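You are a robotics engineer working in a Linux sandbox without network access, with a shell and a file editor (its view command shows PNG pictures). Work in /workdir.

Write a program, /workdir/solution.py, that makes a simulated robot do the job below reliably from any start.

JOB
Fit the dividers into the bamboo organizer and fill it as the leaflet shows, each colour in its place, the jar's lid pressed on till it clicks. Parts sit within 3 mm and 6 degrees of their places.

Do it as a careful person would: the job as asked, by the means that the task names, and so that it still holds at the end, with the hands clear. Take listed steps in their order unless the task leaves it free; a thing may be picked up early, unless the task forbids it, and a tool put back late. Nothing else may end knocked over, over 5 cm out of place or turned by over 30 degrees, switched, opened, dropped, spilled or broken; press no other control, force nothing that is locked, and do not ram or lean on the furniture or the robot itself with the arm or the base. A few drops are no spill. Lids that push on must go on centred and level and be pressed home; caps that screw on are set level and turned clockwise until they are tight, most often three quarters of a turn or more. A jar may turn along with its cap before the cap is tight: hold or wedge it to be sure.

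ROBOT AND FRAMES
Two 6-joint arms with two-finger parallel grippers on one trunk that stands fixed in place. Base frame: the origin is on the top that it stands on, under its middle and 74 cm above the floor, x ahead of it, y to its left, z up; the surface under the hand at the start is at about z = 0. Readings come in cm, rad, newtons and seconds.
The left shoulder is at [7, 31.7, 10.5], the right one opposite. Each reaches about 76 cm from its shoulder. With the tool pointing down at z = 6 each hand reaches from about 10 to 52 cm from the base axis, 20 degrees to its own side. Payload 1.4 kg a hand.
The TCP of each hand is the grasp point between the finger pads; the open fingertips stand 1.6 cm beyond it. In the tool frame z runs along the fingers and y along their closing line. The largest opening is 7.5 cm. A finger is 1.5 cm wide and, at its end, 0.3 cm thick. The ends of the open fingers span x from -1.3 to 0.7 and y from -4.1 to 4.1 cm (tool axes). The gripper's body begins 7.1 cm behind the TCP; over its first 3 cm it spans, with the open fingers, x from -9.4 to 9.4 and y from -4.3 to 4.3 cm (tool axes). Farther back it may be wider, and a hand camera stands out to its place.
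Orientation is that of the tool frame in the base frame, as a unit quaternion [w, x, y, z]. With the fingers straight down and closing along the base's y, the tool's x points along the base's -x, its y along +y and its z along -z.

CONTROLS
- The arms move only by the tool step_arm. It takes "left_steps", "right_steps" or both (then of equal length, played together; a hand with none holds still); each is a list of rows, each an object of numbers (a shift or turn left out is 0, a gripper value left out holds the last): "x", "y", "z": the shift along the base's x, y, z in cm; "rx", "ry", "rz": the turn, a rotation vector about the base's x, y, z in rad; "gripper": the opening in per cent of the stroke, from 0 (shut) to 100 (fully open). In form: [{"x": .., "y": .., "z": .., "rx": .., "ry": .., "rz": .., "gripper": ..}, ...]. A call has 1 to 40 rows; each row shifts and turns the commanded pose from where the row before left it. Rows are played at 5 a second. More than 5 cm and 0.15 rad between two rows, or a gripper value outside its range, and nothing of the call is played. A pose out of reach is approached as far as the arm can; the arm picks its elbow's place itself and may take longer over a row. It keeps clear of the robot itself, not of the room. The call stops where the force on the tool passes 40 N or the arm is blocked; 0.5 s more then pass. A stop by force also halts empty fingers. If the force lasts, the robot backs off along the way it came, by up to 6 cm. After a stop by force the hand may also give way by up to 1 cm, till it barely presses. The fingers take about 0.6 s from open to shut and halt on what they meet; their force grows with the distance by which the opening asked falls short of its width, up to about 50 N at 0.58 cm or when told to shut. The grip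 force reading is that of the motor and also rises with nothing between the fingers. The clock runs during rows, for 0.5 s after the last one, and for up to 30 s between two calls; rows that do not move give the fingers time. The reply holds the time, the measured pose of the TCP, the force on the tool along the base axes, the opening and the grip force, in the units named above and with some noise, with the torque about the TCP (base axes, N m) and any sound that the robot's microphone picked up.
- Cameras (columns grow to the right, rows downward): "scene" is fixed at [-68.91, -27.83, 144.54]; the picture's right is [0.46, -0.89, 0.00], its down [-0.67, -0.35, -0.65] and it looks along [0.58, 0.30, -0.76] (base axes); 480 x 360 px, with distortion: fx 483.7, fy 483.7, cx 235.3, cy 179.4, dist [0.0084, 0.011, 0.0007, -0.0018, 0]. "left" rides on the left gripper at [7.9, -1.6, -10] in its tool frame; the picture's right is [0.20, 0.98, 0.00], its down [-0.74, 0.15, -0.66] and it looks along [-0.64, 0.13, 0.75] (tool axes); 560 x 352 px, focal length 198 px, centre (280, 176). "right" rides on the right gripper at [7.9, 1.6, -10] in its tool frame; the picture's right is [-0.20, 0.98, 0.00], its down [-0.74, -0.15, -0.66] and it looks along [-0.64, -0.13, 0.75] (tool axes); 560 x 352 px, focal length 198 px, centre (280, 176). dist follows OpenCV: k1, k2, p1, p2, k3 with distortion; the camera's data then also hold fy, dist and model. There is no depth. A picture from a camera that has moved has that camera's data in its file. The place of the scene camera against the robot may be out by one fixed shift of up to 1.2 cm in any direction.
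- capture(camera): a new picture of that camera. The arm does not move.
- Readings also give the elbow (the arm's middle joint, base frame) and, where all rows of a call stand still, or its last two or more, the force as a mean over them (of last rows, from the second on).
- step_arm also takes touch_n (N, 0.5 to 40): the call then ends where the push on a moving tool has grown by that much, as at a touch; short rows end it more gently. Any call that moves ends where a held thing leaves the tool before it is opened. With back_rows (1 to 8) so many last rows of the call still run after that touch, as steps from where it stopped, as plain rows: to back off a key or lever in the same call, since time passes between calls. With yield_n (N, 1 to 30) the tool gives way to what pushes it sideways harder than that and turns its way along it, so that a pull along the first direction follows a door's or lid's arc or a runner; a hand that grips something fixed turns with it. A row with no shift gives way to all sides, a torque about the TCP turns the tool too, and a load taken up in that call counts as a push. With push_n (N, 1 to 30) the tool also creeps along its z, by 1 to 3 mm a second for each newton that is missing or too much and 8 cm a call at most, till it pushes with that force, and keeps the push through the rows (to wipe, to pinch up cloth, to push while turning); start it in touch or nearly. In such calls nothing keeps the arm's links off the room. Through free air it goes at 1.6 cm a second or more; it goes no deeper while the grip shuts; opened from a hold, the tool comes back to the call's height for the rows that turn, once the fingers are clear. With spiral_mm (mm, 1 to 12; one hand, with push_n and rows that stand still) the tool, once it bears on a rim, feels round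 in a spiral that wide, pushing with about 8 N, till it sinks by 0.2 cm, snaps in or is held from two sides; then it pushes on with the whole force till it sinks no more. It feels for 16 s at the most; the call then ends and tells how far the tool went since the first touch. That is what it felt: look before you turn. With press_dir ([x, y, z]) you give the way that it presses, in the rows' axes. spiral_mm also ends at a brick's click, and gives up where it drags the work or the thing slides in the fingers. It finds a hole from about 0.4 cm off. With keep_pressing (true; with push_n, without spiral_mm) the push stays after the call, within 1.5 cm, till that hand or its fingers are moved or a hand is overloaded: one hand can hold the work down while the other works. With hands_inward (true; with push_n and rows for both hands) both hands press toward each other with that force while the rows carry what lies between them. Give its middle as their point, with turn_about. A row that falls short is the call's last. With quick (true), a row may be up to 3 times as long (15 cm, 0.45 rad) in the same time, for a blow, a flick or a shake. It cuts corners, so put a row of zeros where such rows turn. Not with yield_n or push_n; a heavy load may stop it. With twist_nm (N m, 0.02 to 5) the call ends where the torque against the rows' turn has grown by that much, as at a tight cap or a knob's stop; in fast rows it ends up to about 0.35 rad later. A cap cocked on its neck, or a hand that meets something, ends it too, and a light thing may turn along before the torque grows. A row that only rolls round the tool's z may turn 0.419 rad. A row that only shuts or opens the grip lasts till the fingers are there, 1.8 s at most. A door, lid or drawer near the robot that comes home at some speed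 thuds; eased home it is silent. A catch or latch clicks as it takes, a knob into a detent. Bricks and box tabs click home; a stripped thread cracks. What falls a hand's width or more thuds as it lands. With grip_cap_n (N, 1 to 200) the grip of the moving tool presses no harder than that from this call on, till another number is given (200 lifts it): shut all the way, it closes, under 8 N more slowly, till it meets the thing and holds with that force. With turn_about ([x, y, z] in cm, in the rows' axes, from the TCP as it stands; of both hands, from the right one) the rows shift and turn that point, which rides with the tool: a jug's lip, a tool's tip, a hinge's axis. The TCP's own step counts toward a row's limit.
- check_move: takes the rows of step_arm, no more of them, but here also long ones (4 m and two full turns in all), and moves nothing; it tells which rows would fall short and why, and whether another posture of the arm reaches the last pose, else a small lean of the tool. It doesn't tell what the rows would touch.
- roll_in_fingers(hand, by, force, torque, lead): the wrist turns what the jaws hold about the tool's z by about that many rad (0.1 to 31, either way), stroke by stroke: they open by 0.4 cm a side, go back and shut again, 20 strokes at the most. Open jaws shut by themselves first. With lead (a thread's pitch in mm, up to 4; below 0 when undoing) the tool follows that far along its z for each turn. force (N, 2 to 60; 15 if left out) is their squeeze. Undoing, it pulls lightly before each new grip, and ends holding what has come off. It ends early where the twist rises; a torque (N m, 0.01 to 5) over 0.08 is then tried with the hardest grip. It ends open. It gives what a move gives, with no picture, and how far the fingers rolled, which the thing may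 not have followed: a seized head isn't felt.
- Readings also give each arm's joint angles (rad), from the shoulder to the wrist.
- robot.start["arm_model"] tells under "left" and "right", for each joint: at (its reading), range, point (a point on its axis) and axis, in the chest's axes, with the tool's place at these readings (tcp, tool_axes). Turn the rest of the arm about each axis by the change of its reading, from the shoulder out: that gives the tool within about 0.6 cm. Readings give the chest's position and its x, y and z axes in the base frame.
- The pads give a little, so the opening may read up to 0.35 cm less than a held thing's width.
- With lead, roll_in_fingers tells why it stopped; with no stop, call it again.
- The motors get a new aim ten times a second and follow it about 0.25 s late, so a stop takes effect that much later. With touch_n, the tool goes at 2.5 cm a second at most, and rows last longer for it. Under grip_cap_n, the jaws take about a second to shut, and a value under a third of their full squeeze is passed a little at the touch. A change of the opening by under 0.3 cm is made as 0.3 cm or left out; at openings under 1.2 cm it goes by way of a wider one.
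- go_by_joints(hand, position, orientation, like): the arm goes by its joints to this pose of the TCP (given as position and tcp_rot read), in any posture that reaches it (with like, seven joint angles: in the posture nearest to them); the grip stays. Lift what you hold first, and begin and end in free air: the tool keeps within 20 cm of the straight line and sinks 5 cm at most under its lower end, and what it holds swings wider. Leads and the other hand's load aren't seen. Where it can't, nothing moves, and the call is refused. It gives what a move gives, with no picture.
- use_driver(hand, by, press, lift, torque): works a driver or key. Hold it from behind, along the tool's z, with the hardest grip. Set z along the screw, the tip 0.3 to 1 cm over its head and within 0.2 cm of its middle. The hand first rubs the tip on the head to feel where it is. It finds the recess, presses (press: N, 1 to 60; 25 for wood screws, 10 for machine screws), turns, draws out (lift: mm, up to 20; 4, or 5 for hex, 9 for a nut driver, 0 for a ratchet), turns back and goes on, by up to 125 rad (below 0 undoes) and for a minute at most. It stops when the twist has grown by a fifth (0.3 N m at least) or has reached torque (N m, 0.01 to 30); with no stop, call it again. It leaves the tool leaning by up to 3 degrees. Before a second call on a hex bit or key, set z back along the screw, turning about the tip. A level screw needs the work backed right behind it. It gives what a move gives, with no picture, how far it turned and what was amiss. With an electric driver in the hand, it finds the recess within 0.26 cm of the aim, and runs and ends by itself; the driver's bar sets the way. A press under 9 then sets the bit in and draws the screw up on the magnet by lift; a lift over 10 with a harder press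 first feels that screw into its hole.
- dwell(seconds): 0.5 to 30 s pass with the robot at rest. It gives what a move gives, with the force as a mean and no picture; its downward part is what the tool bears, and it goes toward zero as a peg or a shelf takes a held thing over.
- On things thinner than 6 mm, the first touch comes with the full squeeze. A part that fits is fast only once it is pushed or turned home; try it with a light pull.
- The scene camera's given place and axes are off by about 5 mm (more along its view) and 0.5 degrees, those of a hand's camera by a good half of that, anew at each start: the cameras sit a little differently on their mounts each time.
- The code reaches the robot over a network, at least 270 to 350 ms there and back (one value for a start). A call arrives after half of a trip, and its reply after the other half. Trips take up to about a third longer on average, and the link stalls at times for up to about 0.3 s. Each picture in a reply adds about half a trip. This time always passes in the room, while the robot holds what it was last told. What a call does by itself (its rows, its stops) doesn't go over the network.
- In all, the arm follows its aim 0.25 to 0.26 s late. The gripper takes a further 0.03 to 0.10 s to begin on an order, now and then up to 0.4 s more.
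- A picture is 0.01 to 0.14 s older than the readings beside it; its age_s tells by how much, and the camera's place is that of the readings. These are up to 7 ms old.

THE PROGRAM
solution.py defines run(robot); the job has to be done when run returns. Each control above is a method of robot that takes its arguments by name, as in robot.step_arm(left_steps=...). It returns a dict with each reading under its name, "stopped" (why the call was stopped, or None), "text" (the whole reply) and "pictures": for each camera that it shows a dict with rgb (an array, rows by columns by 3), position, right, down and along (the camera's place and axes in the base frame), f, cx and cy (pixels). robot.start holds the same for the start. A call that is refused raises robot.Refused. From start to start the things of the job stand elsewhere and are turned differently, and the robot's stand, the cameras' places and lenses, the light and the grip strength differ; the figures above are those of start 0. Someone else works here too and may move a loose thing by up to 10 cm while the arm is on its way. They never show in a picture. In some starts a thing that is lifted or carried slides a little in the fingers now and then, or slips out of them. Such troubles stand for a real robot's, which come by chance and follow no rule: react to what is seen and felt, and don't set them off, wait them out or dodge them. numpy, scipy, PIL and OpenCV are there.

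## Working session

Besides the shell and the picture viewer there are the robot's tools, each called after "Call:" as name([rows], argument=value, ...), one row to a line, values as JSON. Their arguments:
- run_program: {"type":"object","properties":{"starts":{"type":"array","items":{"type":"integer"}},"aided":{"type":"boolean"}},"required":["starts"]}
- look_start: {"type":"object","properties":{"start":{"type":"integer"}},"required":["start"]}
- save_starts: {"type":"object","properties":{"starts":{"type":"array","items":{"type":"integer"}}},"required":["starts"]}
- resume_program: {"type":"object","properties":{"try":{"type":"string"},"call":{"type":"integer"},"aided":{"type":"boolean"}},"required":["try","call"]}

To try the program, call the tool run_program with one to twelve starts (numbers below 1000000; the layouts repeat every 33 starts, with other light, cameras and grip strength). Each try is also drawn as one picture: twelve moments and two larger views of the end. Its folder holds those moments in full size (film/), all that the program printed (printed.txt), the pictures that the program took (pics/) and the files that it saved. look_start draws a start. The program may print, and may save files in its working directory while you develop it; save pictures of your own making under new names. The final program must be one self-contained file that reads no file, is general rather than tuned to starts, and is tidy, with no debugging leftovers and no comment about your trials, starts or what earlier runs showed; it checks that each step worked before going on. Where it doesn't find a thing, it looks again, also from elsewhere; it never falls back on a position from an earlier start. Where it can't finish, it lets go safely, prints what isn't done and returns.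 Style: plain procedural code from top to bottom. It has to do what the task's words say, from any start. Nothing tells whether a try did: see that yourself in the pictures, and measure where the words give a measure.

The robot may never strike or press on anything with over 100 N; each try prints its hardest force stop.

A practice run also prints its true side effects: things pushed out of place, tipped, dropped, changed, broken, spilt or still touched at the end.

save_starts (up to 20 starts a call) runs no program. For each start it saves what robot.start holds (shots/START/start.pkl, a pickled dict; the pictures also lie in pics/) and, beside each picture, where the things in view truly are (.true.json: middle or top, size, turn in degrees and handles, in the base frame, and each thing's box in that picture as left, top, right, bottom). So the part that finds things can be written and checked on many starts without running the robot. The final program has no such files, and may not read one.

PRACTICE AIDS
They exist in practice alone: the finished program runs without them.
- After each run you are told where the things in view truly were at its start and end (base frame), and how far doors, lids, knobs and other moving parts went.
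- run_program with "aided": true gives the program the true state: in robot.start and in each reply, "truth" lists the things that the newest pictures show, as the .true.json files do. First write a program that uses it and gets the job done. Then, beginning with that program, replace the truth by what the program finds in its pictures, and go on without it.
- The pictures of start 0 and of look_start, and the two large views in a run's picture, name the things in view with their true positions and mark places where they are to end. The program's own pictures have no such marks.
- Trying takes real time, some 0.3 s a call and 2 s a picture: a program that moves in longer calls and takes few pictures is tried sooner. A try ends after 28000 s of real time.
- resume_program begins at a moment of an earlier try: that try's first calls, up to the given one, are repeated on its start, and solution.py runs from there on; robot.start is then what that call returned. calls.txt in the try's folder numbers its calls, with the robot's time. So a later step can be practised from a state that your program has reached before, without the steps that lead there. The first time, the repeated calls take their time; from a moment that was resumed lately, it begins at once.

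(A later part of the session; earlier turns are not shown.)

```bash
cd /workdir; cat src/e_seeing.py src/f_ways.py
```

```text
# ---------------------------------------------------------------- finding and following things

LOOSE_THINGS = ['organizer', 'rack', 'stand', 'jar', 'lid', *POLISHES, *LIPSTICKS]
WOOD = {COLOUR_NAMES.index(colour) for colour in ('bamboo', 'pale', 'brown')}


def colour_of_table(pictures):
    """The commonest colour near the arm's base, where the pictures show mostly table."""
    pixels = np.vstack([picture['rgb'][:130:4, ::4].reshape(-1, 3) for picture in pictures]) + 6.0
    colour = np.median(pixels, 0)
    for tolerance in (0.3, 0.15, 0.08, 0.05):
        red, green, blue = np.log(pixels / colour).T
        alike = (np.maximum(abs(red - green), abs(blue - green)) < tolerance) & (abs(green) < 0.5)
        colour = np.median(pixels[alike], 0)
    return colour - 6


def recall(view):
    """Put the estimated hand where it was when the picture was taken."""
    note_reading(view.reading)
    view.clear = clear_of_hand(view, FINGERS)


def corners_of(names):
    """The corners of these things, in the first one's frame."""
    return np.vstack([carry(relative(name, names[0]), SHAPES[name].corners) for name in names])


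def paint_outline(canvas, pixels, value):
    cv2.fillConvexPoly(canvas, cv2.convexHull(np.int32(pixels.clip(-3e3, 3e3) * 16)), value, shift=4)


def unexplained(view, names):
    """The part of the picture that neither the hand nor these things cover."""
    free = np.uint8(view.clear)
    for name in names:
        paint_outline(free, project(view, carry(relative(name, 'camera'), SHAPES[name].corners)), 0)
    return cv2.erode(free, np.ones((3, 3)))


def blobs_of(view, names, explained):
    """The largest patches with the colours of these things that no other thing explains."""
    colours = {colour for name in names for colour in SHAPES[name].colours if colour > BLACK}
    colours |= WOOD if colours & WOOD else set()
    free = unexplained(view, [other for other in explained if colours & set(SHAPES[other].colours)
                              or other == 'leaflet' and colours & WOOD])
    mask = free * (view.likely[list(colours)].sum(0) > 0.5 * view.likely.sum(0) + 0.3)
    mask = cv2.morphologyEx(cv2.morphologyEx(mask, cv2.MORPH_OPEN, np.ones((3, 3))),
                            cv2.MORPH_CLOSE, np.ones((3, 3)))
    _, labels, stats, _ = cv2.connectedComponentsWithStats(mask)
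    largest = [k + 1 for k in np.argsort(-stats[1:, cv2.CC_STAT_AREA])[:4]
               if stats[k + 1, cv2.CC_STAT_AREA] > 50]
    return [cv2.findNonZero(np.uint8(labels == k))[:, 0].astype(float) for k in largest], free


def best_draw(score, seeds, spread, stages):
    """Search at random for the values with the highest score, in ever narrower stages."""
    random = np.random.default_rng(0)
    for width, count in stages:
        steps = random.normal(size=(count, len(spread))) * spread * width
        draws = np.vstack([seeds, np.resize(seeds, steps.shape) + steps])
        scores = score(draws)
        seeds = draws[np.argsort(-scores)[:count // 25]]
    return seeds[0], scores.max()


def match_blob(view, blob, free, corners):
    """The pose on the table whose outline best covers the blob, and how well it does."""
    scale = min(1.0, 50 / np.ptp(blob, axis=0).max())
    free = cv2.resize(free, None, fx=scale, fy=scale, interpolation=cv2.INTER_NEAREST)
    patch = np.zeros_like(free)
    paint_outline(patch, blob * scale, 1)
    patch &= free
    corners = corners[ConvexHull(corners).vertices]
    eye, ray = place_of('camera')[:3, 3], rays_through(view, blob.mean(0))
    middle = eye + ray * (corners[:, 2].mean() - eye[2]) / min(ray[2], -0.05)
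    size = norm(corners[:, :2]).max()
    doubt = np.sqrt(uncertainty('camera')[3:, 3:].trace()) * norm(middle - eye) / 2

    def overlap(pixels):
        canvas = np.zeros_like(free)
        paint_outline(canvas, pixels * scale, 1)
        return cv2.countNonZero(canvas & patch) / cv2.countNonZero(canvas & free | patch)

    def score(draws):
        outlines = project(view, carry(inverse(place_of('camera')) @ pose(*draws.T), corners))
        return np.array([overlap(pixels) for pixels in outlines]) - 0.01 * np.square(draws[:, 2] / doubt)

    best, match = best_draw(score, [[*middle[:2], 0, 0]], [size + 1, size + 1, doubt, 3],
                            [(0.4, 400), (0.2, 200), (0.08, 150), (0.03, 80)])
    return pose(*best * [1, 1, 0, 1]), match


def match_tops(view, name):
    """Poses on the table where the picture, redrawn from above, shows this white thing's top."""
    model, cell = SHAPES[name], 0.25
    top = 2 * model.half[2]
    grid = np.dstack(np.meshgrid(np.arange(-15, 70, cell), np.arange(-35, 65, cell), top))
    pixels = project(view, carry(inverse(place_of('camera')), grid))
    whiteness = view.features[..., 2] - 2 * abs(view.features[..., :2]).sum(-1)
    plan = sample(whiteness.clip(-0.8, 0.8) * view.clear, pixels)
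    plan += np.random.default_rng(0).normal(0, 0.05, plan.shape).astype(np.float32)
    size = int(model.half.max() / cell) + 5
    patch = np.dstack(np.meshgrid(*[np.arange(-size, size + 1) * cell] * 2, top - 0.05))
    matches = []
    for yaw in np.arange(0, 180, 10 if name == 'stand' else 180) * DEG:
        points = carry(pose(yaw=-yaw), patch)
        heights = np.einsum('yxk,pfk->yxpf', points, model.planes[..., :3]) + model.planes[..., 3]
        gap = heights.max(-1).min(-1)
        counts = (abs(points[..., :2]) < model.half[:2]).all(-1) if name == 'stand' else gap < 0.9
        match = cv2.matchTemplate(plan, np.float32(gap < 0), cv2.TM_CCOEFF_NORMED, mask=np.uint8(counts))
        for _ in range(3):
            _, score, _, (column, row) = cv2.minMaxLoc(match)
            matches.append((pose(*grid[row + size, column + size, :2], 0, yaw), score))
            cv2.circle(match, (column, row), size, 0, -1)
    return [match for match in matches if match[1] > 0.62]


def find_leaflet(views):
    """Find the leaflet as the sheet that covers most of the cream paper in the pictures."""
    across, up = combinations(np.linspace(-20.5, 20.5, 16), np.linspace(0.02, 0.98, 13))
    points = np.c_[14 * up, across, 26.5 * up]
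    S.known = [name for name in S.known if name != 'leaflet']
    others = np.vstack([carry(place_of(name), SHAPES[name].middle + SHAPES[name].half * [(1, 1, 0), (1, -1, 0),
                                                                                         (-1, 1, 0), (-1, -1, 0)])
                        for name in S.known])
    cameras, votes = [], []
    for view in views:
        recall(view)
        cameras.append(inverse(place_of('camera')))
        redness, _, brightness = cv2.split(view.features)
        overexposed = view.rgb[..., 0] > 248
        paper = np.minimum((redness - 0.015) / 0.03 + 9 * overexposed, brightness / 0.15).clip(-0.7, 1)
        paper = cv2.morphologyEx(np.float32(paper), cv2.MORPH_CLOSE, np.ones((9, 9)))
        votes.append(cv2.blur(paper * unexplained(view, S.known), (9, 9)))

    def score(draws):
        places, total = pose(*draws[:, :2].T, 0, draws[:, 2]), 0
        for view, camera, vote in zip(views, cameras, votes):
            poses = camera @ places
            seen = carry(poses, points)
            facing = (poses[:, :3, 3] * (poses[:, :3, :3] @ [0.88, 0, -0.47])).sum(-1).clip(0)
            total += facing * (sample(vote, project(view, seen)) / seen[..., 2].clip(22) ** 3).sum(1)
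        inside = ([7, 21] - abs(carry(inverse(places), others)[..., :2] - [7, 0])).min(-1).max(-1)
        return total * np.exp(-0.1 * inside.clip(0))

    starts = about_base(*combinations(np.arange(25, 90, 5), np.arange(-80, 41, 6) * DEG, np.arange(-1.2, 1.3, 0.3)))
    best, match = best_draw(score, np.c_[starts[:, :2, 3], yaw_of(starts) + np.pi], [4, 4, 0.2],
                            [(0.5, 2000), (0.7, 2000), (0.35, 800), (0.12, 400)])
    if match > 0.02:
        set_frame('leaflet', None, pose(*best[:2], 0, best[2]), EXACT)
        S.known.append('leaflet')
    TRACE('leaflet', best, match, None)


def find(view, name, bar=0.0):
    """Look anywhere on the table for a fit of a thing, with its riders, over the bar. Tells if there is one."""
    names = riding_with(name) if name in S.known or name != 'rack' else ['rack', *DIVIDERS]
    others = [other for other in S.known if other not in names]
    missed = bar or name in S.lost or name not in S.known
    if name in ('stand', 'lid'):
        matches = match_tops(view, name) if missed else []
    else:
        blobs, free = blobs_of(view, names, others if missed else S.known)
        corners = corners_of(names)[48 if name in LIPSTICKS else 0:]
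        matches = [match_blob(view, blob, free, corners) for blob in blobs]
        matches = [match for match in matches if match[1] > 0.65]
    core = SHAPES[name].middle + SHAPES[name].half * np.vstack([np.eye(3), -np.eye(3)]) * 0.6
    matches = [(place, score) for place, score in matches if norm(place[:2, 3] - ARM_BASE) < 90 and
               clearance(place[None], np.c_[core, np.zeros(6)], others + ROBOT_PARTS, 0)[0] > 0]
    frame = S.frames[name]
    before = frame.parent, frame.local, S.covariance.copy()
    places = [place for place, _ in sorted(matches, key=lambda match: -match[1])[:3]]
    if name == 'rack' and name not in S.known:
        places += [place @ pose(yaw=np.pi) for place in places]
    elif name in ('organizer', 'rack') and name in S.known:
        places = [place @ pose(yaw=np.pi * ((inverse(place) @ frame.local)[0, 0] < 0)) for place in places]
    fits = []
    for place in places:
        set_frame(name, None, place, EXACT)
        loosen_on_table(name, 0.8, 0.1)
        result = fit(view, names)
        TRACE(name, 0, result, place)
        boxy = name in ('stand', 'rack') or name == 'organizer' and name in S.known
        if agrees(result, 0.75) and result.quality > bar and (
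                not boxy or result.creases > 0.6 and result.length > 8 * SHAPES[name].half.sum()):
            fits.append((result, place))
    if not fits:
        frame.parent, frame.local, S.covariance = before
        return False
    result, place = max(fits, key=lambda pair: pair[0].quality)
    set_frame(name, None, place, EXACT)
    loosen_on_table(name, 20, 1)
    update(name, 'camera', 0.1 * result.information, result.twist)
    S.known += [other for other in names if other not in S.known]
    S.lost.discard(name)
    TRACE('found', name, before[1], None)
    return True


def turn_organizer_right(views, margin=1.0):
    """Tell the organizer's ends apart by which way round its grooves fit the pictures. Tells if it was wrong."""
    frame, found = S.frames['organizer'], []
    for _ in range(2):
        found.append(0)
        for view in views:
            recall(view)
            result = fit(view, ['organizer'])
            found[-1] += result.creases * result.length if result else 0
        frame.local = frame.local @ pose(yaw=np.pi)
    TRACE('flip', found, None, None)
    wrong = found[1] > margin * found[0]
    if wrong:
        set_frame('organizer', None, frame.local @ pose(yaw=np.pi), [0.2, 0.2, 0.005, 5e-4, 5e-4, 0.01])
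    return wrong


def TRACE(*a):
    pass


def agrees(result, share=0.6):
    return result is not None and result.length >= 40 and result.share > share


def allow_for_moving(name):
    """Allow for a thing having slid in the fingers, in its slot or on the table."""
    if name == S.held:
        loosen(name, [0.4, 0.02, 0.4, 0.004, 0.07, 0.004], relative('hand', name) @ PADS)
    elif name in DIVIDERS and S.frames[name].parent:
        loosen(name, [0.5, 0.05, 0.5, 0.01, 0.06, 0.005])
    else:
        loosen_on_table(name, 0.7, 0.08)


def fit_if_moved(view, name, result):
    """A clearly better fit that allows for a thing having moved, or else the given one."""
    frame = S.frames[name]
    local, covariance = frame.local, S.covariance
    best, bar = (result, local, covariance), max(result.score + 2.4 if result else 0, 2.5)
    for swing in np.arange(-48, 49, 8) * DEG if name == S.held and not agrees(result, 0.7) else [0]:
        frame.local, S.covariance = PADS @ pose(pitch=swing) @ inverse(PADS) @ local, covariance.copy()
        allow_for_moving(name)
        wider = fit(view, riding_with(name))
        if agrees(wider, 0.65) and wider.score > bar:
            if wider.surprise > 12 and name != S.held:
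                loosen_on_table(name, 5, 0.5)
            best, bar = (wider, frame.local, S.covariance), wider.score
    result, frame.local, S.covariance = best
    return result


def follow(view, name):
    """Update a thing from the picture. If its place is seen to be empty, it counts as lost."""
    result = fit(view, riding_with(name))
    if name == S.held or agrees(result, -1) and (result.share < 0.75 or result.surprise > 20):
        result = fit_if_moved(view, name, result)
    # A box that has slid along its walls still fits in part.
    doubtful = name in ('organizer', 'rack') and result and result.length > 150 and result.quality < 1.5
    if doubtful and find(view, name, result.quality + 0.15):
        result = fit(view, riding_with(name))
    TRACE('follow', name, result, None)
    if agrees(result):
        update(name, 'camera', result.information, result.twist)
        view.seen.add(name)
        S.lost.discard(name)
    elif result and result.share < 0.4 and result.length > 70:
        S.lost.add(name)


def observe(view, closely=(), sought=LOOSE_THINGS):
    """Take in a picture: the camera's pose, the things that show, and those that moved."""
    recall(view)
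    view.seen = set()
    resting = [name for name in S.known if name not in {*S.lost, *riding_with('hand'), 'leaflet'}]
    result = fit(view, resting) if resting else None
    if agrees(result, 0.7) and result.surprise < 70:
        update(resting[0], 'camera', 0.1 * result.information, result.twist)
    for name in S.known:
        if S.frames[name].parent in (None, 'hand') and name != 'leaflet' or name in closely:
            follow(view, name)
    for name in sought:
        may_have_moved = name in POLISHES + LIPSTICKS + ['jar'] and S.frames[name].parent is None
        missed = name not in S.known or name in S.lost and name != S.held
        if name not in S.fallen and (missed or may_have_moved and name not in view.seen) and find(view, name):
            follow(view, name)


def fit_fingers(view):
    """Learn from the outline of the empty fingers how the camera sits on the hand."""
    view.clear = clear_of_hand(view, [])
    result = fit(view, FINGERS)
    if agrees(result, 0.7):
        update(FINGERS[0], 'camera', 0.3 * result.information, result.twist)
    TRACE('fingers', 0, result, S.frames['camera'].local)


# ---------------------------------------------------------------- clearance and free ways

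FAR = 2.0
HAND_BALLS = np.array([(x, y, z, 2.4) for x in (-7, -1.6) for y in (-2.6, 2.6) for z in (-9.3, -13)] +
                      [(-4.3, 0, -10, 3), (4, -1, -11, 2), (8.7, -1.7, -11, 2.1),
                       (-4.4, 0, -17, 5), (-4.4, 0, -23, 5)])


def skin_of(name, frame):
    """Points on a thing and on what rides with it, as balls without radius in this frame."""
    points = np.vstack([carry(relative(part, frame), SHAPES[part].skin) for part in riding_with(name)])
    return np.c_[points, np.zeros(len(points))]


def hand_balls(opening):
    """Balls that cover the hand at this opening, in the tool's frame."""
    points = np.vstack([np.vstack([SHAPES[finger].corners, SHAPES[finger].skin]) + [0, side * opening / 2, 0]
                        for finger, side in zip(FINGERS, (-1, 1))])
    return np.vstack([HAND_BALLS, np.c_[points, np.zeros(len(points))]])


def moving_balls():
    """Balls that cover the hand as it is now, and what it holds."""
    return np.vstack([hand_balls(S.opening), skin_of(S.held, 'hand')]) if S.held else hand_balls(S.opening)


def obstacles(leaving_out=None):
    left_out = riding_with(leaving_out) if leaving_out else []
    return [name for name in S.known + ROBOT_PARTS if name not in left_out]


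def clearance(tools, balls, names, caution=1.5):
    """The least gap between balls that ride with each pose and the table or these things."""
    if len(tools) * len(balls) > 300000:
        return np.hstack([clearance(some, balls, names, caution) for some in np.array_split(tools, 2)])
    points = carry(tools, balls[:, :3])
    radii = np.broadcast_to(balls[:, 3], points.shape[:-1])
    gaps = np.minimum(points[..., 2] - radii, FAR)
    low, high = (points - radii[..., None]).min(1), (points + radii[..., None]).max(1)
    for name in names:
        model, T = SHAPES[name], place_of(name)
        margin = caution if name == 'leaflet' else 0
        middle, half = carry(T, model.middle)[0], abs(T[:3, :3]) @ model.half + FAR + margin
        close = np.flatnonzero(((low < middle + half) & (high > middle - half)).all(-1))
        local = (points[close] - T[:3, 3]) @ T[:3, :3]
        outside = norm(np.maximum(abs(local - model.middle) - model.half, 0))
        rows, columns = np.nonzero(outside - radii[close] < FAR + margin)
        heights = local[rows, columns] @ model.planes[..., :3].transpose(0, 2, 1) + model.planes[:, None, :, 3]
        gap = np.maximum(heights.max(-1).min(0), np.where(outside > 0, outside, -np.inf)[rows, columns])
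        at = close[rows], columns
        gaps[at] = np.minimum(gaps[at], gap - radii[at] - margin)
    return gaps.min(1)


def joints_reaching(tools):
    """Joint readings that bring the true tool to these poses, and their room to the limits."""
    joints = joints_for(inverse(place_of('base')) @ tools @ inverse(S.frames['hand'].local))
    return joints - S.joint_error, np.minimum(room_of(joints), room_of(joints - S.joint_error))


def true_tools(joints):
    return place_of('base') @ links_of(joints + S.joint_error)[-1] @ S.frames['hand'].local


def strain(tools):
    """A cost for poses near the limits of the arm. It is infinite beyond them."""
    room = joints_reaching(tools)[1]
    return np.where(room > 0.05, 6 * np.exp(-room.clip(0) / 0.08), np.inf)


def crowding(tools, costs, balls, names):
    """The costs with a share added for small gaps. Each cost has its poses in the last axis."""
    costs, usable = costs.copy(), np.isfinite(costs)
    if usable.any():
        gaps = clearance(tools[usable].reshape(-1, 4, 4), balls, names).reshape(usable.sum(), -1).min(1)
        costs[usable] += np.where(gaps > 0.12, 6 * np.exp(-gaps.clip(0) / 0.3), np.inf)
    return costs


def shortest_way(states, weights, free):
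    """The shortest free way over the states from the first to the second one, or None."""
    gaps = norm((states[:, None] - states) * weights)
    by_way_of = np.full(gaps.shape, np.inf)
    by_way_of[0, 0], ways = 0, {}
    for _ in range(2500):
        a, b = np.unravel_index((by_way_of + 1.3 * gaps[1]).argmin(), gaps.shape)
        cost, by_way_of[a, b] = by_way_of[a, b], np.inf
        if not np.isfinite(cost):
            break
        if a == b or free(np.linspace(states[a], states[b], int(gaps[a, b] / 1.2) + 2)):
            ways[b] = ways.get(a, []) + [states[b]]
            if b == 1:
                return np.array(ways[b])
            by_way_of[b] = cost + gaps[b] + 2
            by_way_of[:, list(ways)] = np.inf
    return None


def way_to(goal, detour):
    """Joint readings on a free way for the hand, and what it holds, to this pose.

    Near its ends the way may be as tight as they are. A detour gets away from the robot sooner.
    """
    target, room = joints_reaching(goal)
    if room < 0.01:
        raise NoWay('a pose is out of reach')
    ends = np.array([place_of('hand'), goal])
    balls, groups = moving_balls(), (obstacles(S.held), ['body zone'])
    end_gaps = [clearance(ends, balls, names) for names in groups]
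    upright = relative(S.held, 'hand')[:3, 2] if S.held else np.zeros(3)
    lowest = min(0.85, (ends[:, 2, :3] @ upright).min() - 0.05)

    def clear(tools):
        fine, distances = tools[:, 2, :3] @ upright > lowest, np.array([apart(end, tools) for end in ends])
        for names, gaps, growth in zip(groups, end_gaps, (0.3, 0.25 if detour else 0.08)):
            needed = (gaps[:, None] - 0.1 + growth * distances).min(0)
            fine &= clearance(tools, balls, names) > np.minimum(needed, 1.5)
        return fine

    states = np.array([S.joints, target])
    if clear(true_tools(np.linspace(*states, int(apart(*ends) / 1.2) + 3))).all() and not detour:
        return states
    blend = S.random.uniform(-0.6, 1.6, (900, 1)).clip(0, 1)
    joints = S.joints + blend * (target - S.joints)
    up, out, aside, swing = S.random.uniform([0, -9, -0.12, -0.1], [11, 3, 0.12, 0.45], (900, 4)).T
    tools, radial = true_tools(joints), pose(yaw=-joints[:, 0])
    places = tools[:, :3, 3] + (radial @ pose(out, 30 * aside, up))[:, :3, 3]
    tools = radial @ pose(pitch=-swing) @ inverse(radial) @ tools
    tools[:, :3, 3] = places
    steps = np.array([1.5, 3, 5])[:, None]
    tools = np.vstack([*ends @ pose(z=-steps), *raised(ends, steps), tools])
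    joints, room = joints_reaching(tools)
    reached = room > np.where(np.arange(len(tools)) < 12, 0.01, 0.08)
    joints, tools = joints[reached], tools[reached]
    states = np.vstack([states, joints[clear(tools)][:200]])
    way = shortest_way(states, [35, 30, 22, 20, 18, 12], lambda line: clear(true_tools(line)).all())
    if way is None:
        raise NoWay('there is no free way')
    return way
```

```bash
cd /workdir; cat src/g_moves.py src/h_grips.py
```

```text
# ---------------------------------------------------------------- moves

STROKE = 7.5


def row_of(step):
    return dict(zip(('x', 'y', 'z', 'rx', 'ry', 'rz'), step.tolist()))


def play(aims):
    """Lead the commanded pose through these readings."""
    rows = []
    for step in map(difference, [S.aim, *aims], aims):
        count = int(max(norm(step[:3]) / 4.5, norm(step[3:]) / 0.14)) + 1
        rows += [row_of(step / count)] * count
    S.aim = aims[-1]
    for first in range(0, len(rows), 40):
        send(rows[first:first + 40])


def send(rows, **options):
    note_reply(S.robot.step_arm(left_steps=rows, **options))
    if S.reply['stopped'] or 'out of reach' in S.reply['text']:
        S.aim = S.reading
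        raise Trouble(f"the arm stopped: {S.reply['stopped'] or 'out of reach'}")
    if S.held and not still_holds():
        raise Trouble(f'the {S.held} slipped out')


def still_holds():
    return S.opening > 0.4 * S.gripped_width


def eased(count):
    """Shares of a way that starts and ends gently."""
    return (1 - np.cos(np.linspace(0, np.pi, int(count) + 2)[1:])) / 2


def reading_for(tool):
    joints, room = joints_reaching(tool)
    if np.min(room) < -0.01:
        raise NoWay('a pose is out of reach')
    return links_of(joints)[-1]


def robot_allows(aims, first):
    """Ask the robot if it keeps clear of itself at these readings, from the first one that counts."""
    rows = [row_of(step) for step in map(difference, [S.aim, *aims], aims)]
    text = S.robot.check_move(left_steps=rows)['text']
    return 'would meet' not in text or int(re.findall(r'\d+', text.split('(')[0])[-1]) <= first


def clear_of_body(tools):
    """Tell if the robot allows these tool poses, and the lowest of them with a little to spare."""
    lowest = tools[tools[:, 2, 3].argmin()]
    towards = [0.6 * unit(centre - lowest[:2, 3]) for centre in (ARM_BASE, np.zeros(2))]
    joints = joints_reaching(np.array([*tools, *[pose(*shift, -0.35) @ lowest for shift in towards]]))[0]
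    return robot_allows(links_of(np.vstack([np.linspace(joints_for(S.aim), joints[0], 9)[1:], joints[1:]]))[-1], 7)


def slide(goal, pace=1.0):
    """Move the tool straight to a pose, by about the pace in cm a row."""
    aim = reading_for(goal)
    step = difference(S.aim, aim)
    play([shifted(S.aim, share * step) for share in eased(apart(S.aim, aim) / pace)])


def travel(goal):
    """Move the tool to a pose, on a way that keeps clear of everything."""
    for detour in (False, True, True, True):
        way = way_to(goal, detour)
        way[0] = joints_for(S.aim)
        aims = []
        for a, b in zip(way, way[1:]):
            count = max(abs(b - a) @ [45, 35, 25, 20, 18, 8] / 3.5, abs(b - a).max() / 0.07)
            aims += [links_of(a + share * (b - a))[-1] for share in eased(count + 1)]
        if robot_allows(aims[::-1 - len(aims) // 40][::-1], 1):
            break
    else:
        raise NoWay('the way leads too close to the robot')
    play(aims)
    if norm(difference(S.reading, S.aim)[:3]) > 0.7 and norm(S.reply['left_contact_force']) > 12:
        raise Trouble('the hand is blocked')
    S.aim = shifted(S.aim, 0.3 * difference(S.aim, S.reading))


def nudge(step):
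    """Move the commanded pose on by a small shift and turn."""
    play([shifted(S.aim, share * step) for share in eased(norm(step * [1, 1, 1, 12, 12, 12]) / 0.8)])


def settle(goal, tolerance):
    """Correct the tool's pose by the readings until it is within the tolerance."""
    for _ in range(4):
        step = difference(S.reading, reading_for(goal))
        if norm(step * [1, 1, 0.6, 4, 4, 6]) < tolerance:
            return
        nudge(step)


def set_opening(opening):
    send([{'gripper': float(np.clip(100 * opening / STROKE, 0, 100))}], grip_cap_n=200)


def take_picture():
    return S.robot.capture(camera='left')['pictures']['left']


def look(*closely):
    """Take a picture and learn from it. Its view has the names of the things that were seen."""
    if S.held:
        loosen(S.held, [0.03, 0.005, 0.03, 0.001, 0.01, 0.001], relative('hand', S.held))
    view = make_view(take_picture())
    observe(view, closely)
    return view


def around(radius, azimuth, height, tilt):
    """A tool pose given around the arm's base."""
    x, y = ARM_BASE + radius * np.array([np.cos(azimuth), np.sin(azimuth)])
    return tool_pose(x, y, height, azimuth, tilt)


def look_at(point, heading, *closely, tilt=12 * DEG):
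    """Go to where the camera sees this point, about along the heading, and look."""
    headings, tilts, heights = combinations(heading + np.arange(-120, 121, 15) * DEG,
                                            np.arange(0, 49, 8) * DEG, [11, 13, 15, 17])
    tools = tool_pose(0, 0, heights, headings, tilts)
    eyes, rays = (tools @ S.mount)[:, :3, 3], tools[:, :3, :3] @ [-0.33, 0.05, 0.94]
    tools[:, :2, 3] += point[:2] - (eyes + rays * (point[2] - eyes[:, 2:]) / rays[:, 2:])[:, :2]
    costs = strain(tools) + 3 * abs(headings - heading) + 4 * abs(tilts - tilt) + 0.3 * abs(heights - 13)
    costs[clearance(tools, moving_balls(), obstacles(S.held) + ['body zone']) < 1.5] = np.inf
    if not np.isfinite(costs.min()):
        raise NoWay('a place cannot be looked at')
    travel(tools[costs.argmin()])
    return look(*closely)


# ---------------------------------------------------------------- grips

BACK, FAR_BACK = pose(z=-3.6), pose(z=-7.0)
TILTS = np.array([-12, 0, 8, 16, 24, 32, 40]) * DEG
INWARD_TILTS = np.array([-36, -24]) * DEG


def grip_at(x, y, z, heading, tilt, roll=0.0):
    """The tool's pose with the middle of its pads at this point."""
    return tool_pose(x, y, z, heading, tilt) @ pose(roll=roll) @ inverse(PADS)


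def part(name, home, place, entry, width, depth):
    """Where a part belongs, how high it has to be to go in, and how it can be gripped.

    The grips are given in its frame. Those in one row differ by turns that leave it the same.
    The odd grips are for a part that has fallen or stands in an awkward place.
    """
    half = SHAPES[name].half
    if name in DIVIDERS:
        spots, turns = 0.6 * np.arange(-int(half[0]), int(half[0]) + 1), [0]
    elif name == 'stand':
        spots, turns = np.array([-1.7, 0, 1.7]), [0, np.pi]
    else:
        spots, turns = np.zeros(1), np.arange(24) * 15 * DEG
    turns, headings = pose(yaw=turns), [0, np.pi] if name in DIVIDERS else [0]

    def grips(x, heading, tilt):
        return grip_at(x, 0, 2 * half[2] - depth + 0.72 * np.cos(tilt) + 0.6 * abs(np.sin(tilt)), heading, tilt)

    odd_x, heading, odd_tilt, back = combinations(spots[::1 + len(spots) // 6] * 1.4, headings,
                                                  np.arange(-105, 106, 7.5) * DEG, [0, 0.45])
    odd_grips = grips(odd_x, heading, odd_tilt) @ pose(z=-back)
    x, heading, tilt = combinations(spots, headings, np.r_[INWARD_TILTS, TILTS] if len(turns) > 2 else TILTS)
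    return SimpleNamespace(home=home, place=place, entry=entry, width=width, turns=turns,
                           grips=turns @ grips(x, heading, tilt)[:, None],
                           costs=0.9 * abs(x) + np.square((tilt - 12 * DEG) / (20 * DEG)),
                           odd_grips=odd_grips, odd_costs=0.5 * abs(odd_x) + 3 * back + abs(odd_tilt))


PARTS = {name: part(name, *data) for name, data in {
    'first long divider': ('organizer', pose(0, -3.0, FLOOR), 4.1, 0.4, 1.7),
    'second long divider': ('organizer', pose(0, 1.4, FLOOR), 4.1, 0.4, 1.7),
    'first cross divider': ('organizer', pose(-5.8, 0, FLOOR, np.pi / 2), 4.1, 0.4, 1.7),
    'second cross divider': ('organizer', pose(-1.4, 0, FLOOR, np.pi / 2), 4.1, 0.4, 1.7),
    'short divider': ('organizer', pose(4.4, 2.4, FLOOR, np.pi / 2), 4.1, 0.4, 1.7),
    'red polish': ('organizer', pose(-8.0, -5.2, FLOOR), 4.1, 1.7, 2.8),
    'teal polish': ('organizer', pose(-3.6, -5.2, FLOOR), 4.1, 1.7, 2.8),
    'yellow polish': ('organizer', pose(-8.0, -0.8, FLOOR), 4.1, 1.7, 2.8),
    'blue polish': ('organizer', pose(-3.6, -0.8, FLOOR), 4.1, 1.7, 2.8),
    'stand': ('organizer', pose(4.4, -5.2, FLOOR), 4.1, 3.6, 1.0),
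    'pink lipstick': ('stand', pose(-HOLE_PITCH, 0, HOLE_FLOOR), 2.6, 1.98, 2.6),
    'orange lipstick': ('stand', pose(0, 0, HOLE_FLOOR), 2.6, 1.98, 2.6),
    'purple lipstick': ('stand', pose(HOLE_PITCH, 0, HOLE_FLOOR), 2.6, 1.98, 2.6),
    'jar': ('organizer', pose(7.3, 4.4, FLOOR), 4.1, 5.0, 2.4),
    'lid': ('jar', pose(0, 0, 6.2), 0.8, 5.2, 1.05),
}.items()}


def seat_of(name):
    return place_of(PARTS[name].home) @ PARTS[name].place


def wide_for(width):
    return min(width + 1.8, STROKE)


def loose_for(width):
    return max(width + 0.8, 1.3)


def effort(tools, rise):
    """The strain of reaching these poses and of those that much higher."""
    return np.maximum(strain(tools), strain(raised(tools, rise)))


def ways_to_and_from(tools, rise):
    """The poses on the way to these tool poses from behind, and on the way up from them."""
    return np.stack([tools @ BACK, tools @ pose(z=-1.5), tools, raised(tools, rise / 2), raised(tools, rise)], -3)


def cost_of_grips(tools, rise, opening, names):
    costs = np.maximum(effort(tools, rise), strain(tools @ BACK))
    return crowding(ways_to_and_from(tools, rise), costs, hand_balls(opening), names)


def cost_of_taking(name, grips):
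    tools = place_of(name) @ grips
    costs = cost_of_grips(tools, lift_for(name), wide_for(PARTS[name].width), obstacles())
    usable = np.isfinite(costs)
    if usable.any():
        costs[usable] += 2 * (FAR - clearance(raised(tools[usable], -0.3), hand_balls(S.opening), ['body zone']))
    return costs


def cheapest_grip(name, grips, costs):
    """The cheapest grip on a part that the robot allows. Chance varies it from try to try."""
    grips, costs = grips.reshape(-1, 4, 4), costs.ravel() + S.random.uniform(0, S.tries, costs.size)
    for _ in range(30):
        if not np.isfinite(costs.min()):
            break
        grip = grips[costs.argmin()]
        if clear_of_body(ways_to_and_from(place_of(name) @ grip, lift_for(name))):
            TRACE('grip', name, costs.min(), grip)
            return grip
        costs[apart(grip, grips) < 3.5] = np.inf
    raise NoGrip(f'there is no grip for the {name}')


def choose_grip(name):
    """The grip that suits both where the part is and where it belongs."""
    item = PARTS[name]
    to_put = cost_of_grips(seat_of(name) @ item.grips, item.entry + 1.2, loose_for(item.width), obstacles(name))
    return cheapest_grip(name, item.grips, cost_of_taking(name, item.grips) + (to_put.min(1) + item.costs)[:, None])


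def lowest_point(name):
    return carry(place_of(name), SHAPES[name].corners)[:, 2].min()


def over_organizer(name):
    middle = carry(relative(name, 'organizer'), SHAPES[name].middle)[0]
    return (abs(middle) < SHAPES['organizer'].half)[:2].all()


def lift_for(name):
    """How far a part is lifted straight up: out of the rack, a cell or a hole."""
    clear = RIM + (2.3 if name in LIPSTICKS else 1.0)
    return max(2.2, clear - lowest_point(name) if over_organizer(name) else 0)


def close_on(name, grip, width, force, rise):
    """Go to a thing, guided by the camera, and close the fingers on it."""
    set_opening(wide_for(width))
    far = place_of(name) @ grip @ FAR_BACK
    if np.isfinite(strain(far)) and clearance(far[None], hand_balls(S.opening), obstacles())[0] > 1:
        travel(far)
        look(name)
        if name in S.lost:
            raise Trouble(f'the {name} is not where it was')
    expected = place_of(name)
    travel(expected @ grip @ BACK)
    for _ in range(2):
        if name not in look(name).seen or norm(difference(expected, place_of(name))[:3]) > 2:
            raise Trouble(f'the {name} is not where it was')
        settle(place_of(name) @ grip @ BACK, 0.15)
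    ways = ways_to_and_from(place_of(name) @ grip, rise)
    if joints_reaching(ways)[1].min() < 0.01 or clearance(ways, hand_balls(S.opening), obstacles()).min() < 0:
        raise Trouble(f'the grip on the {name} does not suit any more')
    slide(place_of(name) @ grip, 0.7)
    look(name)
    settle(place_of(name) @ grip, 0.12)
    send([{'gripper': 0.0}] + [{}] * 4, grip_cap_n=force)
    TRACE('closed', name, S.opening, S.reply['left_gripper_force'])
    if not width - 0.9 < S.opening < width + 0.5 or S.opening < 0.08:
        set_opening(wide_for(width))
        slide(place_of('hand') @ BACK)
        raise Trouble(f'the fingers missed the {name}')
    S.held, S.gripped_width = name, S.opening


def grasp(name, grip, lift):
    """Close the fingers on a part and lift it."""
    close_on(name, grip, PARTS[name].width, 200 if name in DIVIDERS else 30, lift)
    S.taken_from, S.grip = place_of(name), grip
    # The pads centre and square the part. It keeps only its offset in their plane.
    offset = to_twist(relative(name, 'hand') @ grip) * [1, 0, 1, 0, 1, 0]
    set_frame(name, 'hand', from_twist(offset) @ inverse(grip), EXACT)
    loosen(name, [0.12, 0.01, 0.08, 0.004, 0.02, 0.003], relative('hand', name))
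    slide(raised(place_of('hand'), lift), 0.5)
    look()


def let_go(width):
    """Open the fingers a little and draw them back from what they held."""
    name, S.held = S.held, None
    attach(name, None)
    send([{'gripper': 100 * loose_for(width) / STROKE}] + [{}] * 2)
    slide(place_of('hand') @ BACK, 0.6)
```

```bash
cd /workdir; cat src/i_put.py src/j_drag.py
```

```text
# ---------------------------------------------------------------- putting parts in

# A divider's stance: the depths of its leading and its other end under the rim, and its shift lengthwise.
HOVERING = np.array([-0.35, -1.75, -0.19])
# Offsets from the seat at which a part is tried, one after the other.
TRIAL_OFFSETS = pose([0, -0.08, 0, -0.08, 0.08, 0.08, -0.15, -0.15], [0, 0.1, -0.12, 0, 0.2, -0.2, 0.3, -0.3])


def tool_over_seat(name, offset):
    """The tool's pose that holds the part at this offset from its seat."""
    return seat_of(name) @ offset @ S.turn @ relative('hand', name)


def off_seat(name):
    """The part's shift and turn away from its seat, along the seat's axes."""
    offsets = inverse(seat_of(name)) @ place_of(name) @ inverse(PARTS[name].turns)
    offset = to_twist(offsets[np.trace(offsets, axis1=1, axis2=2).argmax()])
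    return offset * [1, 1, 1, 1, 1, len(PARTS[name].turns) <= 2]


def slanted(name, stances):
    """A divider's offsets from its seat in these stances."""
    leading, other, along = stances.T
    return pose(along, 0, PARTS[name].entry - (leading + other) / 2,
                pitch=(leading - other) / (2 * SHAPES[name].half[0]))


def stance_of(name):
    along, _, height, _, pitch, _ = off_seat(name)
    slant = pitch * SHAPES[name].half[0]
    return np.array([PARTS[name].entry - height + slant, PARTS[name].entry - height - slant, along])


def wiggle(rows, size):
    """Offsets that sweep to and fro: lengthwise, crosswise and about the upright axis."""
    phase = S.random.uniform(0, 100) + np.arange(rows)
    size = size * np.minimum(1, np.arange(rows)[::-1] / 2)
    return pose(size * np.sin(0.8 * phase), size * np.sin(1.13 * phase), 0, 0.08 * size * np.sin(0.61 * phase))


def choose_turn(name):
    """Choose which way round the held part goes in. A divider that has swung too far is levelled first."""
    item = PARTS[name]
    tools = seat_of(name) @ item.turns @ relative('hand', name)
    costs = cost_of_grips(tools, item.entry + 1.2, loose_for(item.width), obstacles(name))
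    if costs.min() > 8 and name in DIVIDERS and norm(difference(S.grip, relative('hand', name))[3:]) > 7 * DEG:
        level(name)
        tools = seat_of(name) @ item.turns @ relative('hand', name)
        costs = cost_of_grips(tools, item.entry + 1.2, loose_for(item.width), obstacles(name))
    if not np.isfinite(costs.min()):
        gaps = clearance(tools, hand_balls(S.opening), obstacles(name))
        costs = np.where(gaps > -0.15, effort(tools, item.entry + 1.2) - 10 * gaps, np.inf)
    if not np.isfinite(costs.min()):
        raise NoWay(f'the {name} cannot be put in as it is held')
    S.turn = item.turns[(costs + 0.02 * apart(place_of('hand'), tools)).argmin()]


def line_up(name, offset):
    """Bring the held part to just over its way in, guided by the camera."""
    item = PARTS[name]
    start = offset @ (slanted(name, HOVERING) if name in DIVIDERS else pose(z=item.entry + 0.3))
    for height, tolerance in ((0.3, 0.2), (0, 0.1), (0, 0.07)):
        look(item.home)
        goal = tool_over_seat(name, raised(start, height))
        if S.lost & {name, item.home, 'organizer'} or apart(place_of('hand'), goal) > 4:
            raise Trouble(f'the {name} or its place has moved')
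        settle(goal, tolerance)
    TRACE('over', name, off_seat(name), None)


def take_stance(name, offset, stance, rows, sweep=0.0):
    """Lead a divider to a stance, with a sideways sweep of its other end. Gives the stance that it reaches."""
    shares = np.arange(1, rows + 1) / rows
    wave = sweep * np.sin(2 * np.pi * shares) / 2
    offsets = offset @ slanted(name, S.stance + shares[:, None] * (np.array(stance) - S.stance))
    aims = reading_for(tool_over_seat(name, offsets @ pose(y=wave, yaw=-wave / SHAPES[name].half[0])))
    play(list(pose(*S.trail) @ aims))
    S.stance = np.array(stance)
    TRACE('start', name, off_seat(name), np.r_[stance_of(name), S.reply['left_contact_force']])
    return stance_of(name)


def start_in_grooves(name, offset):
    """Lower one end of a divider into its groove, push it home and let the other follow. Tells if it did."""
    S.stance, S.trail = HOVERING, difference(S.reading, S.aim)[:3]
    for depth in (0.2, 0.33, 0.46):
        take_stance(name, offset, HOVERING + [depth, depth, 0], 1)
        S.trail[:2] = difference(S.reading, S.aim)[:2]
    take_stance(name, offset, (0.6, -0.8, -0.15), 4)
    take_stance(name, offset, (0.65, -0.6, 0.25), 3)
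    if take_stance(name, offset, (0.8, 0.45, 0.45), 10, 0.15)[:2].sum() < 0.5 and push() > 3:
        return False
    take_stance(name, offset, (1.3, 1.35, 0.4), 8, 0.3)
    # The organizer slides along with the divider, and an end that catches turns it in the fingers.
    loosen_on_table('organizer', 0.25, 0.015)
    loosen(name, [0.05, 0.005, 0.05, 0.001, 0.07, 0.001], relative('hand', name) @ PADS)
    look('organizer')
    TRACE('started', name, off_seat(name), stance_of(name))
    if stance_of(name)[:2].min() < 0.36:
        return False
    hold_to(name, 'organizer', PARTS[name].place @ pose(0.05, 0, off_seat(name)[2]), [0.1, 0.1, 9, 9, 9, 0.01])
    return True


def push():
    return S.reply['left_contact_force'][2]


def lower(name, offset, bottom):
    """Lower the part with a light push, wiggling it where it catches. Tells if it got down."""
    aim = height = lowest = off_seat(name)[2]
    stalls, free = 0, np.clip(push(), -1, 1)
    while stalls < 5:
        tight = stalls > 0 or name in DIVIDERS[2:] and 1.7 < height < 2.9
        before, aim = aim, max(aim - (0.3 if tight else 0.55), height - (0.45 if stalls % 2 else 0.75), bottom - 0.3)
        rows, size = (10, 0.1 + 0.07 * stalls) if tight else (3, 0)
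        offsets = offset @ pose(z=np.linspace(before, aim, rows + 1)[1:]) @ wiggle(rows, size)
        play(list(reading_for(tool_over_seat(name, offsets))))
        height = off_seat(name)[2]
        TRACE('lower', name, np.array([aim, height, stalls]), np.array(S.reply['left_contact_force']))
        if height < bottom + (0.25 if push() - free > 4 else 0.15):
            return True
        stalls = stalls + 1 if push() - free > 4 or height > lowest - 0.12 else 0
        lowest = min(lowest, height)
    return False


def press_down(limit, way):
    """Lower the held part by this way, or until it snaps or pushes back this hard. Tells if it snapped."""
    free, lowest = np.clip(push(), -1, 1), S.reading[2, 3] - way
    for _ in range(int(way / 0.14) + 8):
        play([raised(S.aim, -0.07), raised(S.aim, -0.14)])
        TRACE('press', '', S.reading[2, 3] - lowest, np.array(S.reply['left_contact_force']))
        snapped = 'snap' in S.reply['text'] or 'click' in S.reply['text']
        if snapped or push() - free > limit or S.reading[2, 3] < lowest:
            break
    if push() - free > 6:
        play([raised(S.aim, (push() - free - 3) / 40)])
    return snapped


def touch_down(name):
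    """Set the held part, which hangs just over its seat, down in the middle of it."""
    for again in range(3):
        if again:
            nudge(np.array([0, 0, 0.45, 0, 0, 0]))
        look(PARTS[name].home)
        settle(tool_over_seat(name, pose(z=0.9 if name == 'lid' else 0.45)), 0.08)
        if name == 'lid':
            S.snapped = press_down(34, off_seat(name)[2] + 0.3)
            return
        press_down(3, off_seat(name)[2] - 0.1)
        if norm(off_seat(name)[:2]) < 0.13:
            return


def leave_in_place(name):
    item, offset = PARTS[name], off_seat(name) * [1, 1, 0, 0, 0, 0]
    let_go(item.width)
    set_frame(name, item.home, item.place @ from_twist(offset * (name not in DIVIDERS)), np.repeat([0.15, 0.02], 3))
    loosen_on_table('organizer', 0.1, 0.01)
    S.fallen.discard(name)


def goes_in(name, offset):
    """Try the held part at this offset from its seat. If it catches, lift it out again."""
    item = PARTS[name]
    line_up(name, offset)
    if name in DIVIDERS:
        inside = start_in_grooves(name, offset) and lower(name, np.eye(4), 0)
    else:
        inside = lower(name, offset, 1.1 if name == 'lid' else 0.7)
    if not inside:
        TRACE('caught', name, off_seat(name), None)
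        slide(raised(place_of('hand'), item.entry + 1.3 - off_seat(name)[2]), 0.4)
        allow_for_moving(name)
        loosen_on_table('organizer', 0.2, 0.02)
    return inside


def put_in(name):
    """Put the held part onto its seat and let go of it."""
    choose_turn(name)
    travel(tool_over_seat(name, pose(z=PARTS[name].entry + 1.2)))
    if not any(goes_in(name, offset) for offset in TRIAL_OFFSETS):
        raise Trouble(f'the {name} does not go in')
    if name not in DIVIDERS:
        touch_down(name)
    leave_in_place(name)


def centre(name):
    """Grip a part that stands in its cell, and set it down in the middle."""
    item = PARTS[name]
    costs = cost_of_grips(place_of(name) @ item.grips, 0.4, wide_for(item.width), obstacles()) + item.costs[:, None]
    grasp(name, cheapest_grip(name, item.grips, costs), 0.5)
    S.turn = item.turns[apart(place_of(name), seat_of(name) @ item.turns).argmin()]
    if len(item.turns) > 2:
        S.turn = pose(yaw=yaw_of(inverse(seat_of(name)) @ place_of(name)))
    touch_down(name)
    leave_in_place(name)


# ---------------------------------------------------------------- sliding the organizer and the rack

def about_base(radius, azimuth, turn):
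    """Poses on the table around the arm's base. At turn 0 their x points at the base."""
    return pose(*ARM_BASE, yaw=azimuth) @ pose(radius, yaw=np.pi + turn)


def polar(T):
    """The radius, azimuth and turn that about_base takes for this pose."""
    out = T[:2, 3] - ARM_BASE
    azimuth = np.arctan2(out[1], out[0])
    return norm(out), azimuth, wrap(yaw_of(T) - azimuth - np.pi)


def outline_of(name):
    """Points round a thing and what rides with it, a little over the table."""
    corners = corners_of(riding_with(name))[:, :2]
    hull = corners[ConvexHull(corners).vertices]
    points = np.vstack([np.linspace(a, b, int(norm(b - a) / 1.5) + 1, endpoint=False)
                        for a, b in zip(hull, np.roll(hull, 1, 0))])
    return np.c_[points, np.full(len(points), 1.35)]


def room_on_table(name, places, names):
    """The gap that a thing keeps to these others at each pose, or -1 where the table may end."""
    balls = np.pad(outline_of(name), ((0, 0), (0, 1)))
    gaps = np.full(len(places), -1.0)
    supported = inland(places[:, :3, 3]) > -1
    gaps[supported] = clearance(places[supported], balls, names, 1.0)
    return gaps


def known_table():
    """The edges of the part of the table that is known, since things stand on it."""
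    feet = [carry(place_of(name), SHAPES[name].corners) for name in S.known + ['trunk', 'arm base']]
    return ConvexHull(np.vstack(feet)[:, :2]).equations


def inland(points):
    """How far points lie inside the known part of the table."""
    return -(points[..., :2] @ S.table[:, :2].T + S.table[:, 2]).max(-1)


def wall_grips():
    """Grips on the organizer's four walls, with their costs."""
    side, along, turn, tilt = combinations(range(4), [-0.7, -0.35, 0, 0.35, 0.7], [0, np.pi], TILTS[1::2])
    out, half = np.where(side % 2, 10.5, 7.7), np.where(side % 2, 7.2, 10)
    grips = pose(yaw=side * np.pi / 2) @ grip_at(along * half, out, RIM - 1.4, turn, tilt)
    return grips, 3 * abs(along) + 2 * tilt


def clamp_grips():
    """Grips that clamp two neighbouring dividers, and with them the rack, with their costs."""
    left = riding_with('rack')[1:]
    pairs = np.array([(SLOTS[a] + 1.7, min(SHAPES[a].half[0], SHAPES[b].half[0]))
                      for a in left for b in left if 3 < SLOTS[b] - SLOTS[a] < 4]).reshape(-1, 2)
    pair, along, turn, tilt, roll = combinations(np.arange(len(pairs)), [-0.8, -0.4, 0, 0.4, 0.8, 0.95], [0, np.pi],
                                                 np.array([10, 25, 36, 44, 50, 56]) * DEG, [-0.15, 0, 0.15])
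    x, y = along * pairs[pair, 1] * np.cos(turn - np.pi), pairs[pair, 0]
    costs = 0.3 * np.hypot(x, y) + 3 * tilt + 40 * abs(roll) + 4 * (along > 0.9)
    return grip_at(x, y, 3.2 + 0.7 * tilt, turn, tilt, roll), costs


def effort_for(name, places, rise, costs, names=()):
    """The least cost of gripping a part at each of these places, if its grips cost this much."""
    usable = np.flatnonzero(np.isfinite(costs))
    usable = usable[::1 + len(usable) // 50]
    tools = places[:, None, None] @ PARTS[name].grips[usable, ::1 if name == 'stand' else 3]
    efforts = effort(tools, rise)
    if names:
        efforts = crowding(tools[..., None, :, :], efforts, HAND_BALLS + [0, 0, 0, 0.4], names)
    return (efforts.min(2) + costs[usable]).min(1, initial=25)


def cost_of_filling(places):
    """How badly each pose of the organizer suits the arm for filling it."""
    radius, azimuth, turn = polar(place_of('rack'))
    rack, total = about_base(min(radius, 56), azimuth, np.pi * (abs(turn) > 2)), 0
    for name in DIVIDERS[::2] + ['stand', 'red polish', 'jar']:
        costs = PARTS[name].costs
        if name in DIVIDERS:
            costs = costs + effort(rack @ S.frames[name].local @ PARTS[name].grips[:, 0], 2.5)
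        total += 6 * effort_for(name, places @ PARTS[name].place, 5.5, costs)
    return total


def cost_of_emptying(places):
    """How badly each pose of the rack suits the arm for taking out the dividers."""
    costs = []
    for name in riding_with('rack')[1:]:
        # The hand can only take a divider from the end of the rack that faces the arm.
        facing = PARTS[name].grips[:, 0, 0, 0] * (np.cos(polar(place_of('rack'))[2]) + 0.4) > 0
        costs.append(effort_for(name, places @ S.frames[name].local, 2.5,
                                np.where(facing, PARTS[name].costs, np.inf)))
    return 20 * (np.max(costs, 0) - 1.6).clip(0)


def outside_organizer(places, points):
    """How far each set of points stays outside the organizer at each of its poses."""
    local = carry(inverse(places), points.reshape(-1, 3))[..., :2]
    return (abs(local) - SHAPES['organizer'].half[:2]).max(-1).reshape(len(places), len(points), -1).min(-1)


def cost_to_rack(places):
    """What it costs to serve the rack with the organizer at each of these poses."""
    rack = place_of('rack')
    radius, aside, turn = combinations([46, 50, 53, 56, 59], np.arange(-16, 17, 4) * DEG, [-0.35, 0, 0.35])
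    goals = about_base(radius, polar(rack)[1] + aside, turn)
    others = [name for name in obstacles('rack') if name not in riding_with('organizer')]
    goals = np.array([rack, *goals[room_on_table('rack', goals, others) > 0.6]])
    costs = cost_of_emptying(goals) + apart(rack, goals) + 8 * (np.arange(len(goals)) > 0)
    overlap = (1.2 - outside_organizer(places, carry(goals, outline_of('rack')[::3]))).clip(0)
    total = (costs + 15 * overlap).min(1)
    grips, grip_costs = clamp_grips()
    grip_costs = grip_costs + cost_of_grips(rack @ grips, 0.3, wide_for(3.7), others)
    if costs[0] > 30 and np.isfinite(grip_costs).any():
        # The hand camera has to pass beside the organizer while the rack is drawn in.
        cameras = carry(rack @ grips[np.isfinite(grip_costs)], HAND_BALLS[10:11, :3])
        lanes = cameras + np.linspace(0, 9, 4)[:, None] * unit(np.r_[ARM_BASE - rack[:2, 3], 0])
        overlap = (3.2 - outside_organizer(places, lanes)).clip(0) * (cameras[:, 0, 2] < RIM + 3)
        total += (grip_costs[np.isfinite(grip_costs)] + 15 * overlap).min(1)
    return total


def way_on_table(name, cost_by_turn, cost_by_place=None):
    """Poses along a free way on which a thing slides to where it costs least, and the gain.

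    The first cost is the same all round the arm's base, and the second may depend on the place.
    """
    radius, azimuth, turn = polar(place_of(name))
    steps = np.array([np.arange(-18, 9), np.arange(-26, 27), np.arange(-20, 21)], object)
    size = [len(step) for step in steps]
    cells = np.array(combinations(*steps)).T
    states = [radius, azimuth, turn] + cells * [1.25, 1.25 / max(radius, 45), 0.1]
    places, start = about_base(*states.T), np.flatnonzero(~cells.any(1))[0]
    gaps = room_on_table(name, places, obstacles(name))
    free = (gaps > min(0.25, gaps[start] - 0.2)) & (states[:, 0] > 24) & (gaps != -1)
    free[start] = True
    weights = 1 + 12 * np.exp(-gaps / 0.3)
    ends, lengths = [], []
    for move in np.array(combinations(*[[-1, 0, 1]] * 3)).T[:13]:
        a = np.flatnonzero(free & ((cells + move >= cells[0]) & (cells + move <= cells[-1])).all(1))
        b = a + move @ [size[1] * size[2], size[2], 1]
        ends.append(np.array([a, b])[:, free[b]])
        lengths.append(norm(move) * (weights[a] + weights[b])[free[b]] / 2)
    graph = csr_matrix((np.hstack(lengths), np.hstack(ends)), shape=(len(cells),) * 2)
    total, before = dijkstra(graph, directed=False, indices=start, return_predecessors=True)
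    by_turn = cost_by_turn(places.reshape(*size, 4, 4)[:, 26].reshape(-1, 4, 4))
    total += np.broadcast_to(by_turn.reshape(size[0], 1, -1), size).ravel() + weights
    some = np.r_[start, np.argsort(total)[:min(np.isfinite(total).sum(), 9000):3]]
    total = total[some] + (cost_by_place(places[some]) if cost_by_place else 0)
    way = [some[total.argmin()]]
    while way[-1] != start:
        way.append(before[way[-1]])
    way = np.repeat(states[way[::-1]], 2, 0)
    for _ in range(4):
        way[1:-1] = (way[:-2] + 2 * way[1:-1] + way[2:]) / 4
    return about_base(*way.T), total[0] - total.min()


def best_handle(name, way, grips, costs, width):
    """The grip that takes a thing farthest along a way, and the part of the way that it covers."""
    costs = costs + cost_of_grips(way[0] @ grips, 0.3, wide_for(width), obstacles())
    grips, costs = grips[np.isfinite(costs)], costs[np.isfinite(costs)]
    reached = np.zeros(len(grips), int)
    for k in range(1, len(way)):
        going = np.flatnonzero(reached == k - 1)
        tools = way[k] @ grips[going]
        fine = np.isfinite(strain(tools) + strain(tools @ BACK))
        if k % 2 and fine.any():
            fine[fine] = clearance(tools[fine], hand_balls(loose_for(width)), obstacles(name)) > 0.4
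        reached[going[fine]] = k
    if not reached.any():
        raise Trouble(f'there is no grip for sliding the {name}')
    best = np.argmax(reached + 15 * (reached == len(way) - 1) - costs - 1e3 * (reached == 0))
    TRACE('handle', name, (reached[best], len(way) - 1, costs[best]), grips[best])
    return grips[best], way[:reached[best] + 1]


def drag(name, *costs_of):
    """Slide the organizer by a wall, or the rack by two dividers, to where it costs least."""
    (grips, costs), width, force = (wall_grips(), 1.0, 30) if name == 'organizer' else (clamp_grips(), 3.7, 8)
    for _ in range(6):
        way, gain = way_on_table(name, *costs_of)
        TRACE('way', name, gain, way)
        if gain < 8:
            return
        grip, way = best_handle(name, way, grips, costs, width)
        close_on(name, grip, width, force, 0.3)
        attach(name, 'hand')
        held, first = relative('hand', name), to_twist(inverse(way[0]) @ place_of(name))
        fading = np.linspace(1, 0, len(way))
        try:
            play([reading_for(raised(place @ from_twist(share * first) @ held, 0.15))
                  for place, share in zip(way, fading)] + [reading_for(way[-1] @ held)])
        finally:
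            place = place_of(name)
            set_frame(name, None, pose(*place[:2, 3], 0, yaw_of(place)), EXACT)
            loosen_on_table(name, 0.7, 0.08)
            let_go(width)
        look()


def arrange():
    """Slide the organizer and the rack to where the arm can work at both."""
    drag('organizer', cost_of_filling, cost_to_rack)
    drag('rack', cost_of_emptying)


def make_way_for(name):
    """Slide the organizer to where this part, as it can be taken, can also be put in."""
    item = PARTS[name]
    seat = inverse(place_of('organizer')) @ seat_of(name)
    costs = cost_of_taking(name, item.grips).min(1) + item.costs
    around_it = obstacles('organizer')
    drag('organizer', lambda places: 3 * effort_for(name, places @ seat, item.entry + 1.5, costs),
         lambda places: 3 * effort_for(name, places @ seat, item.entry + 1.5, costs, around_it))
```

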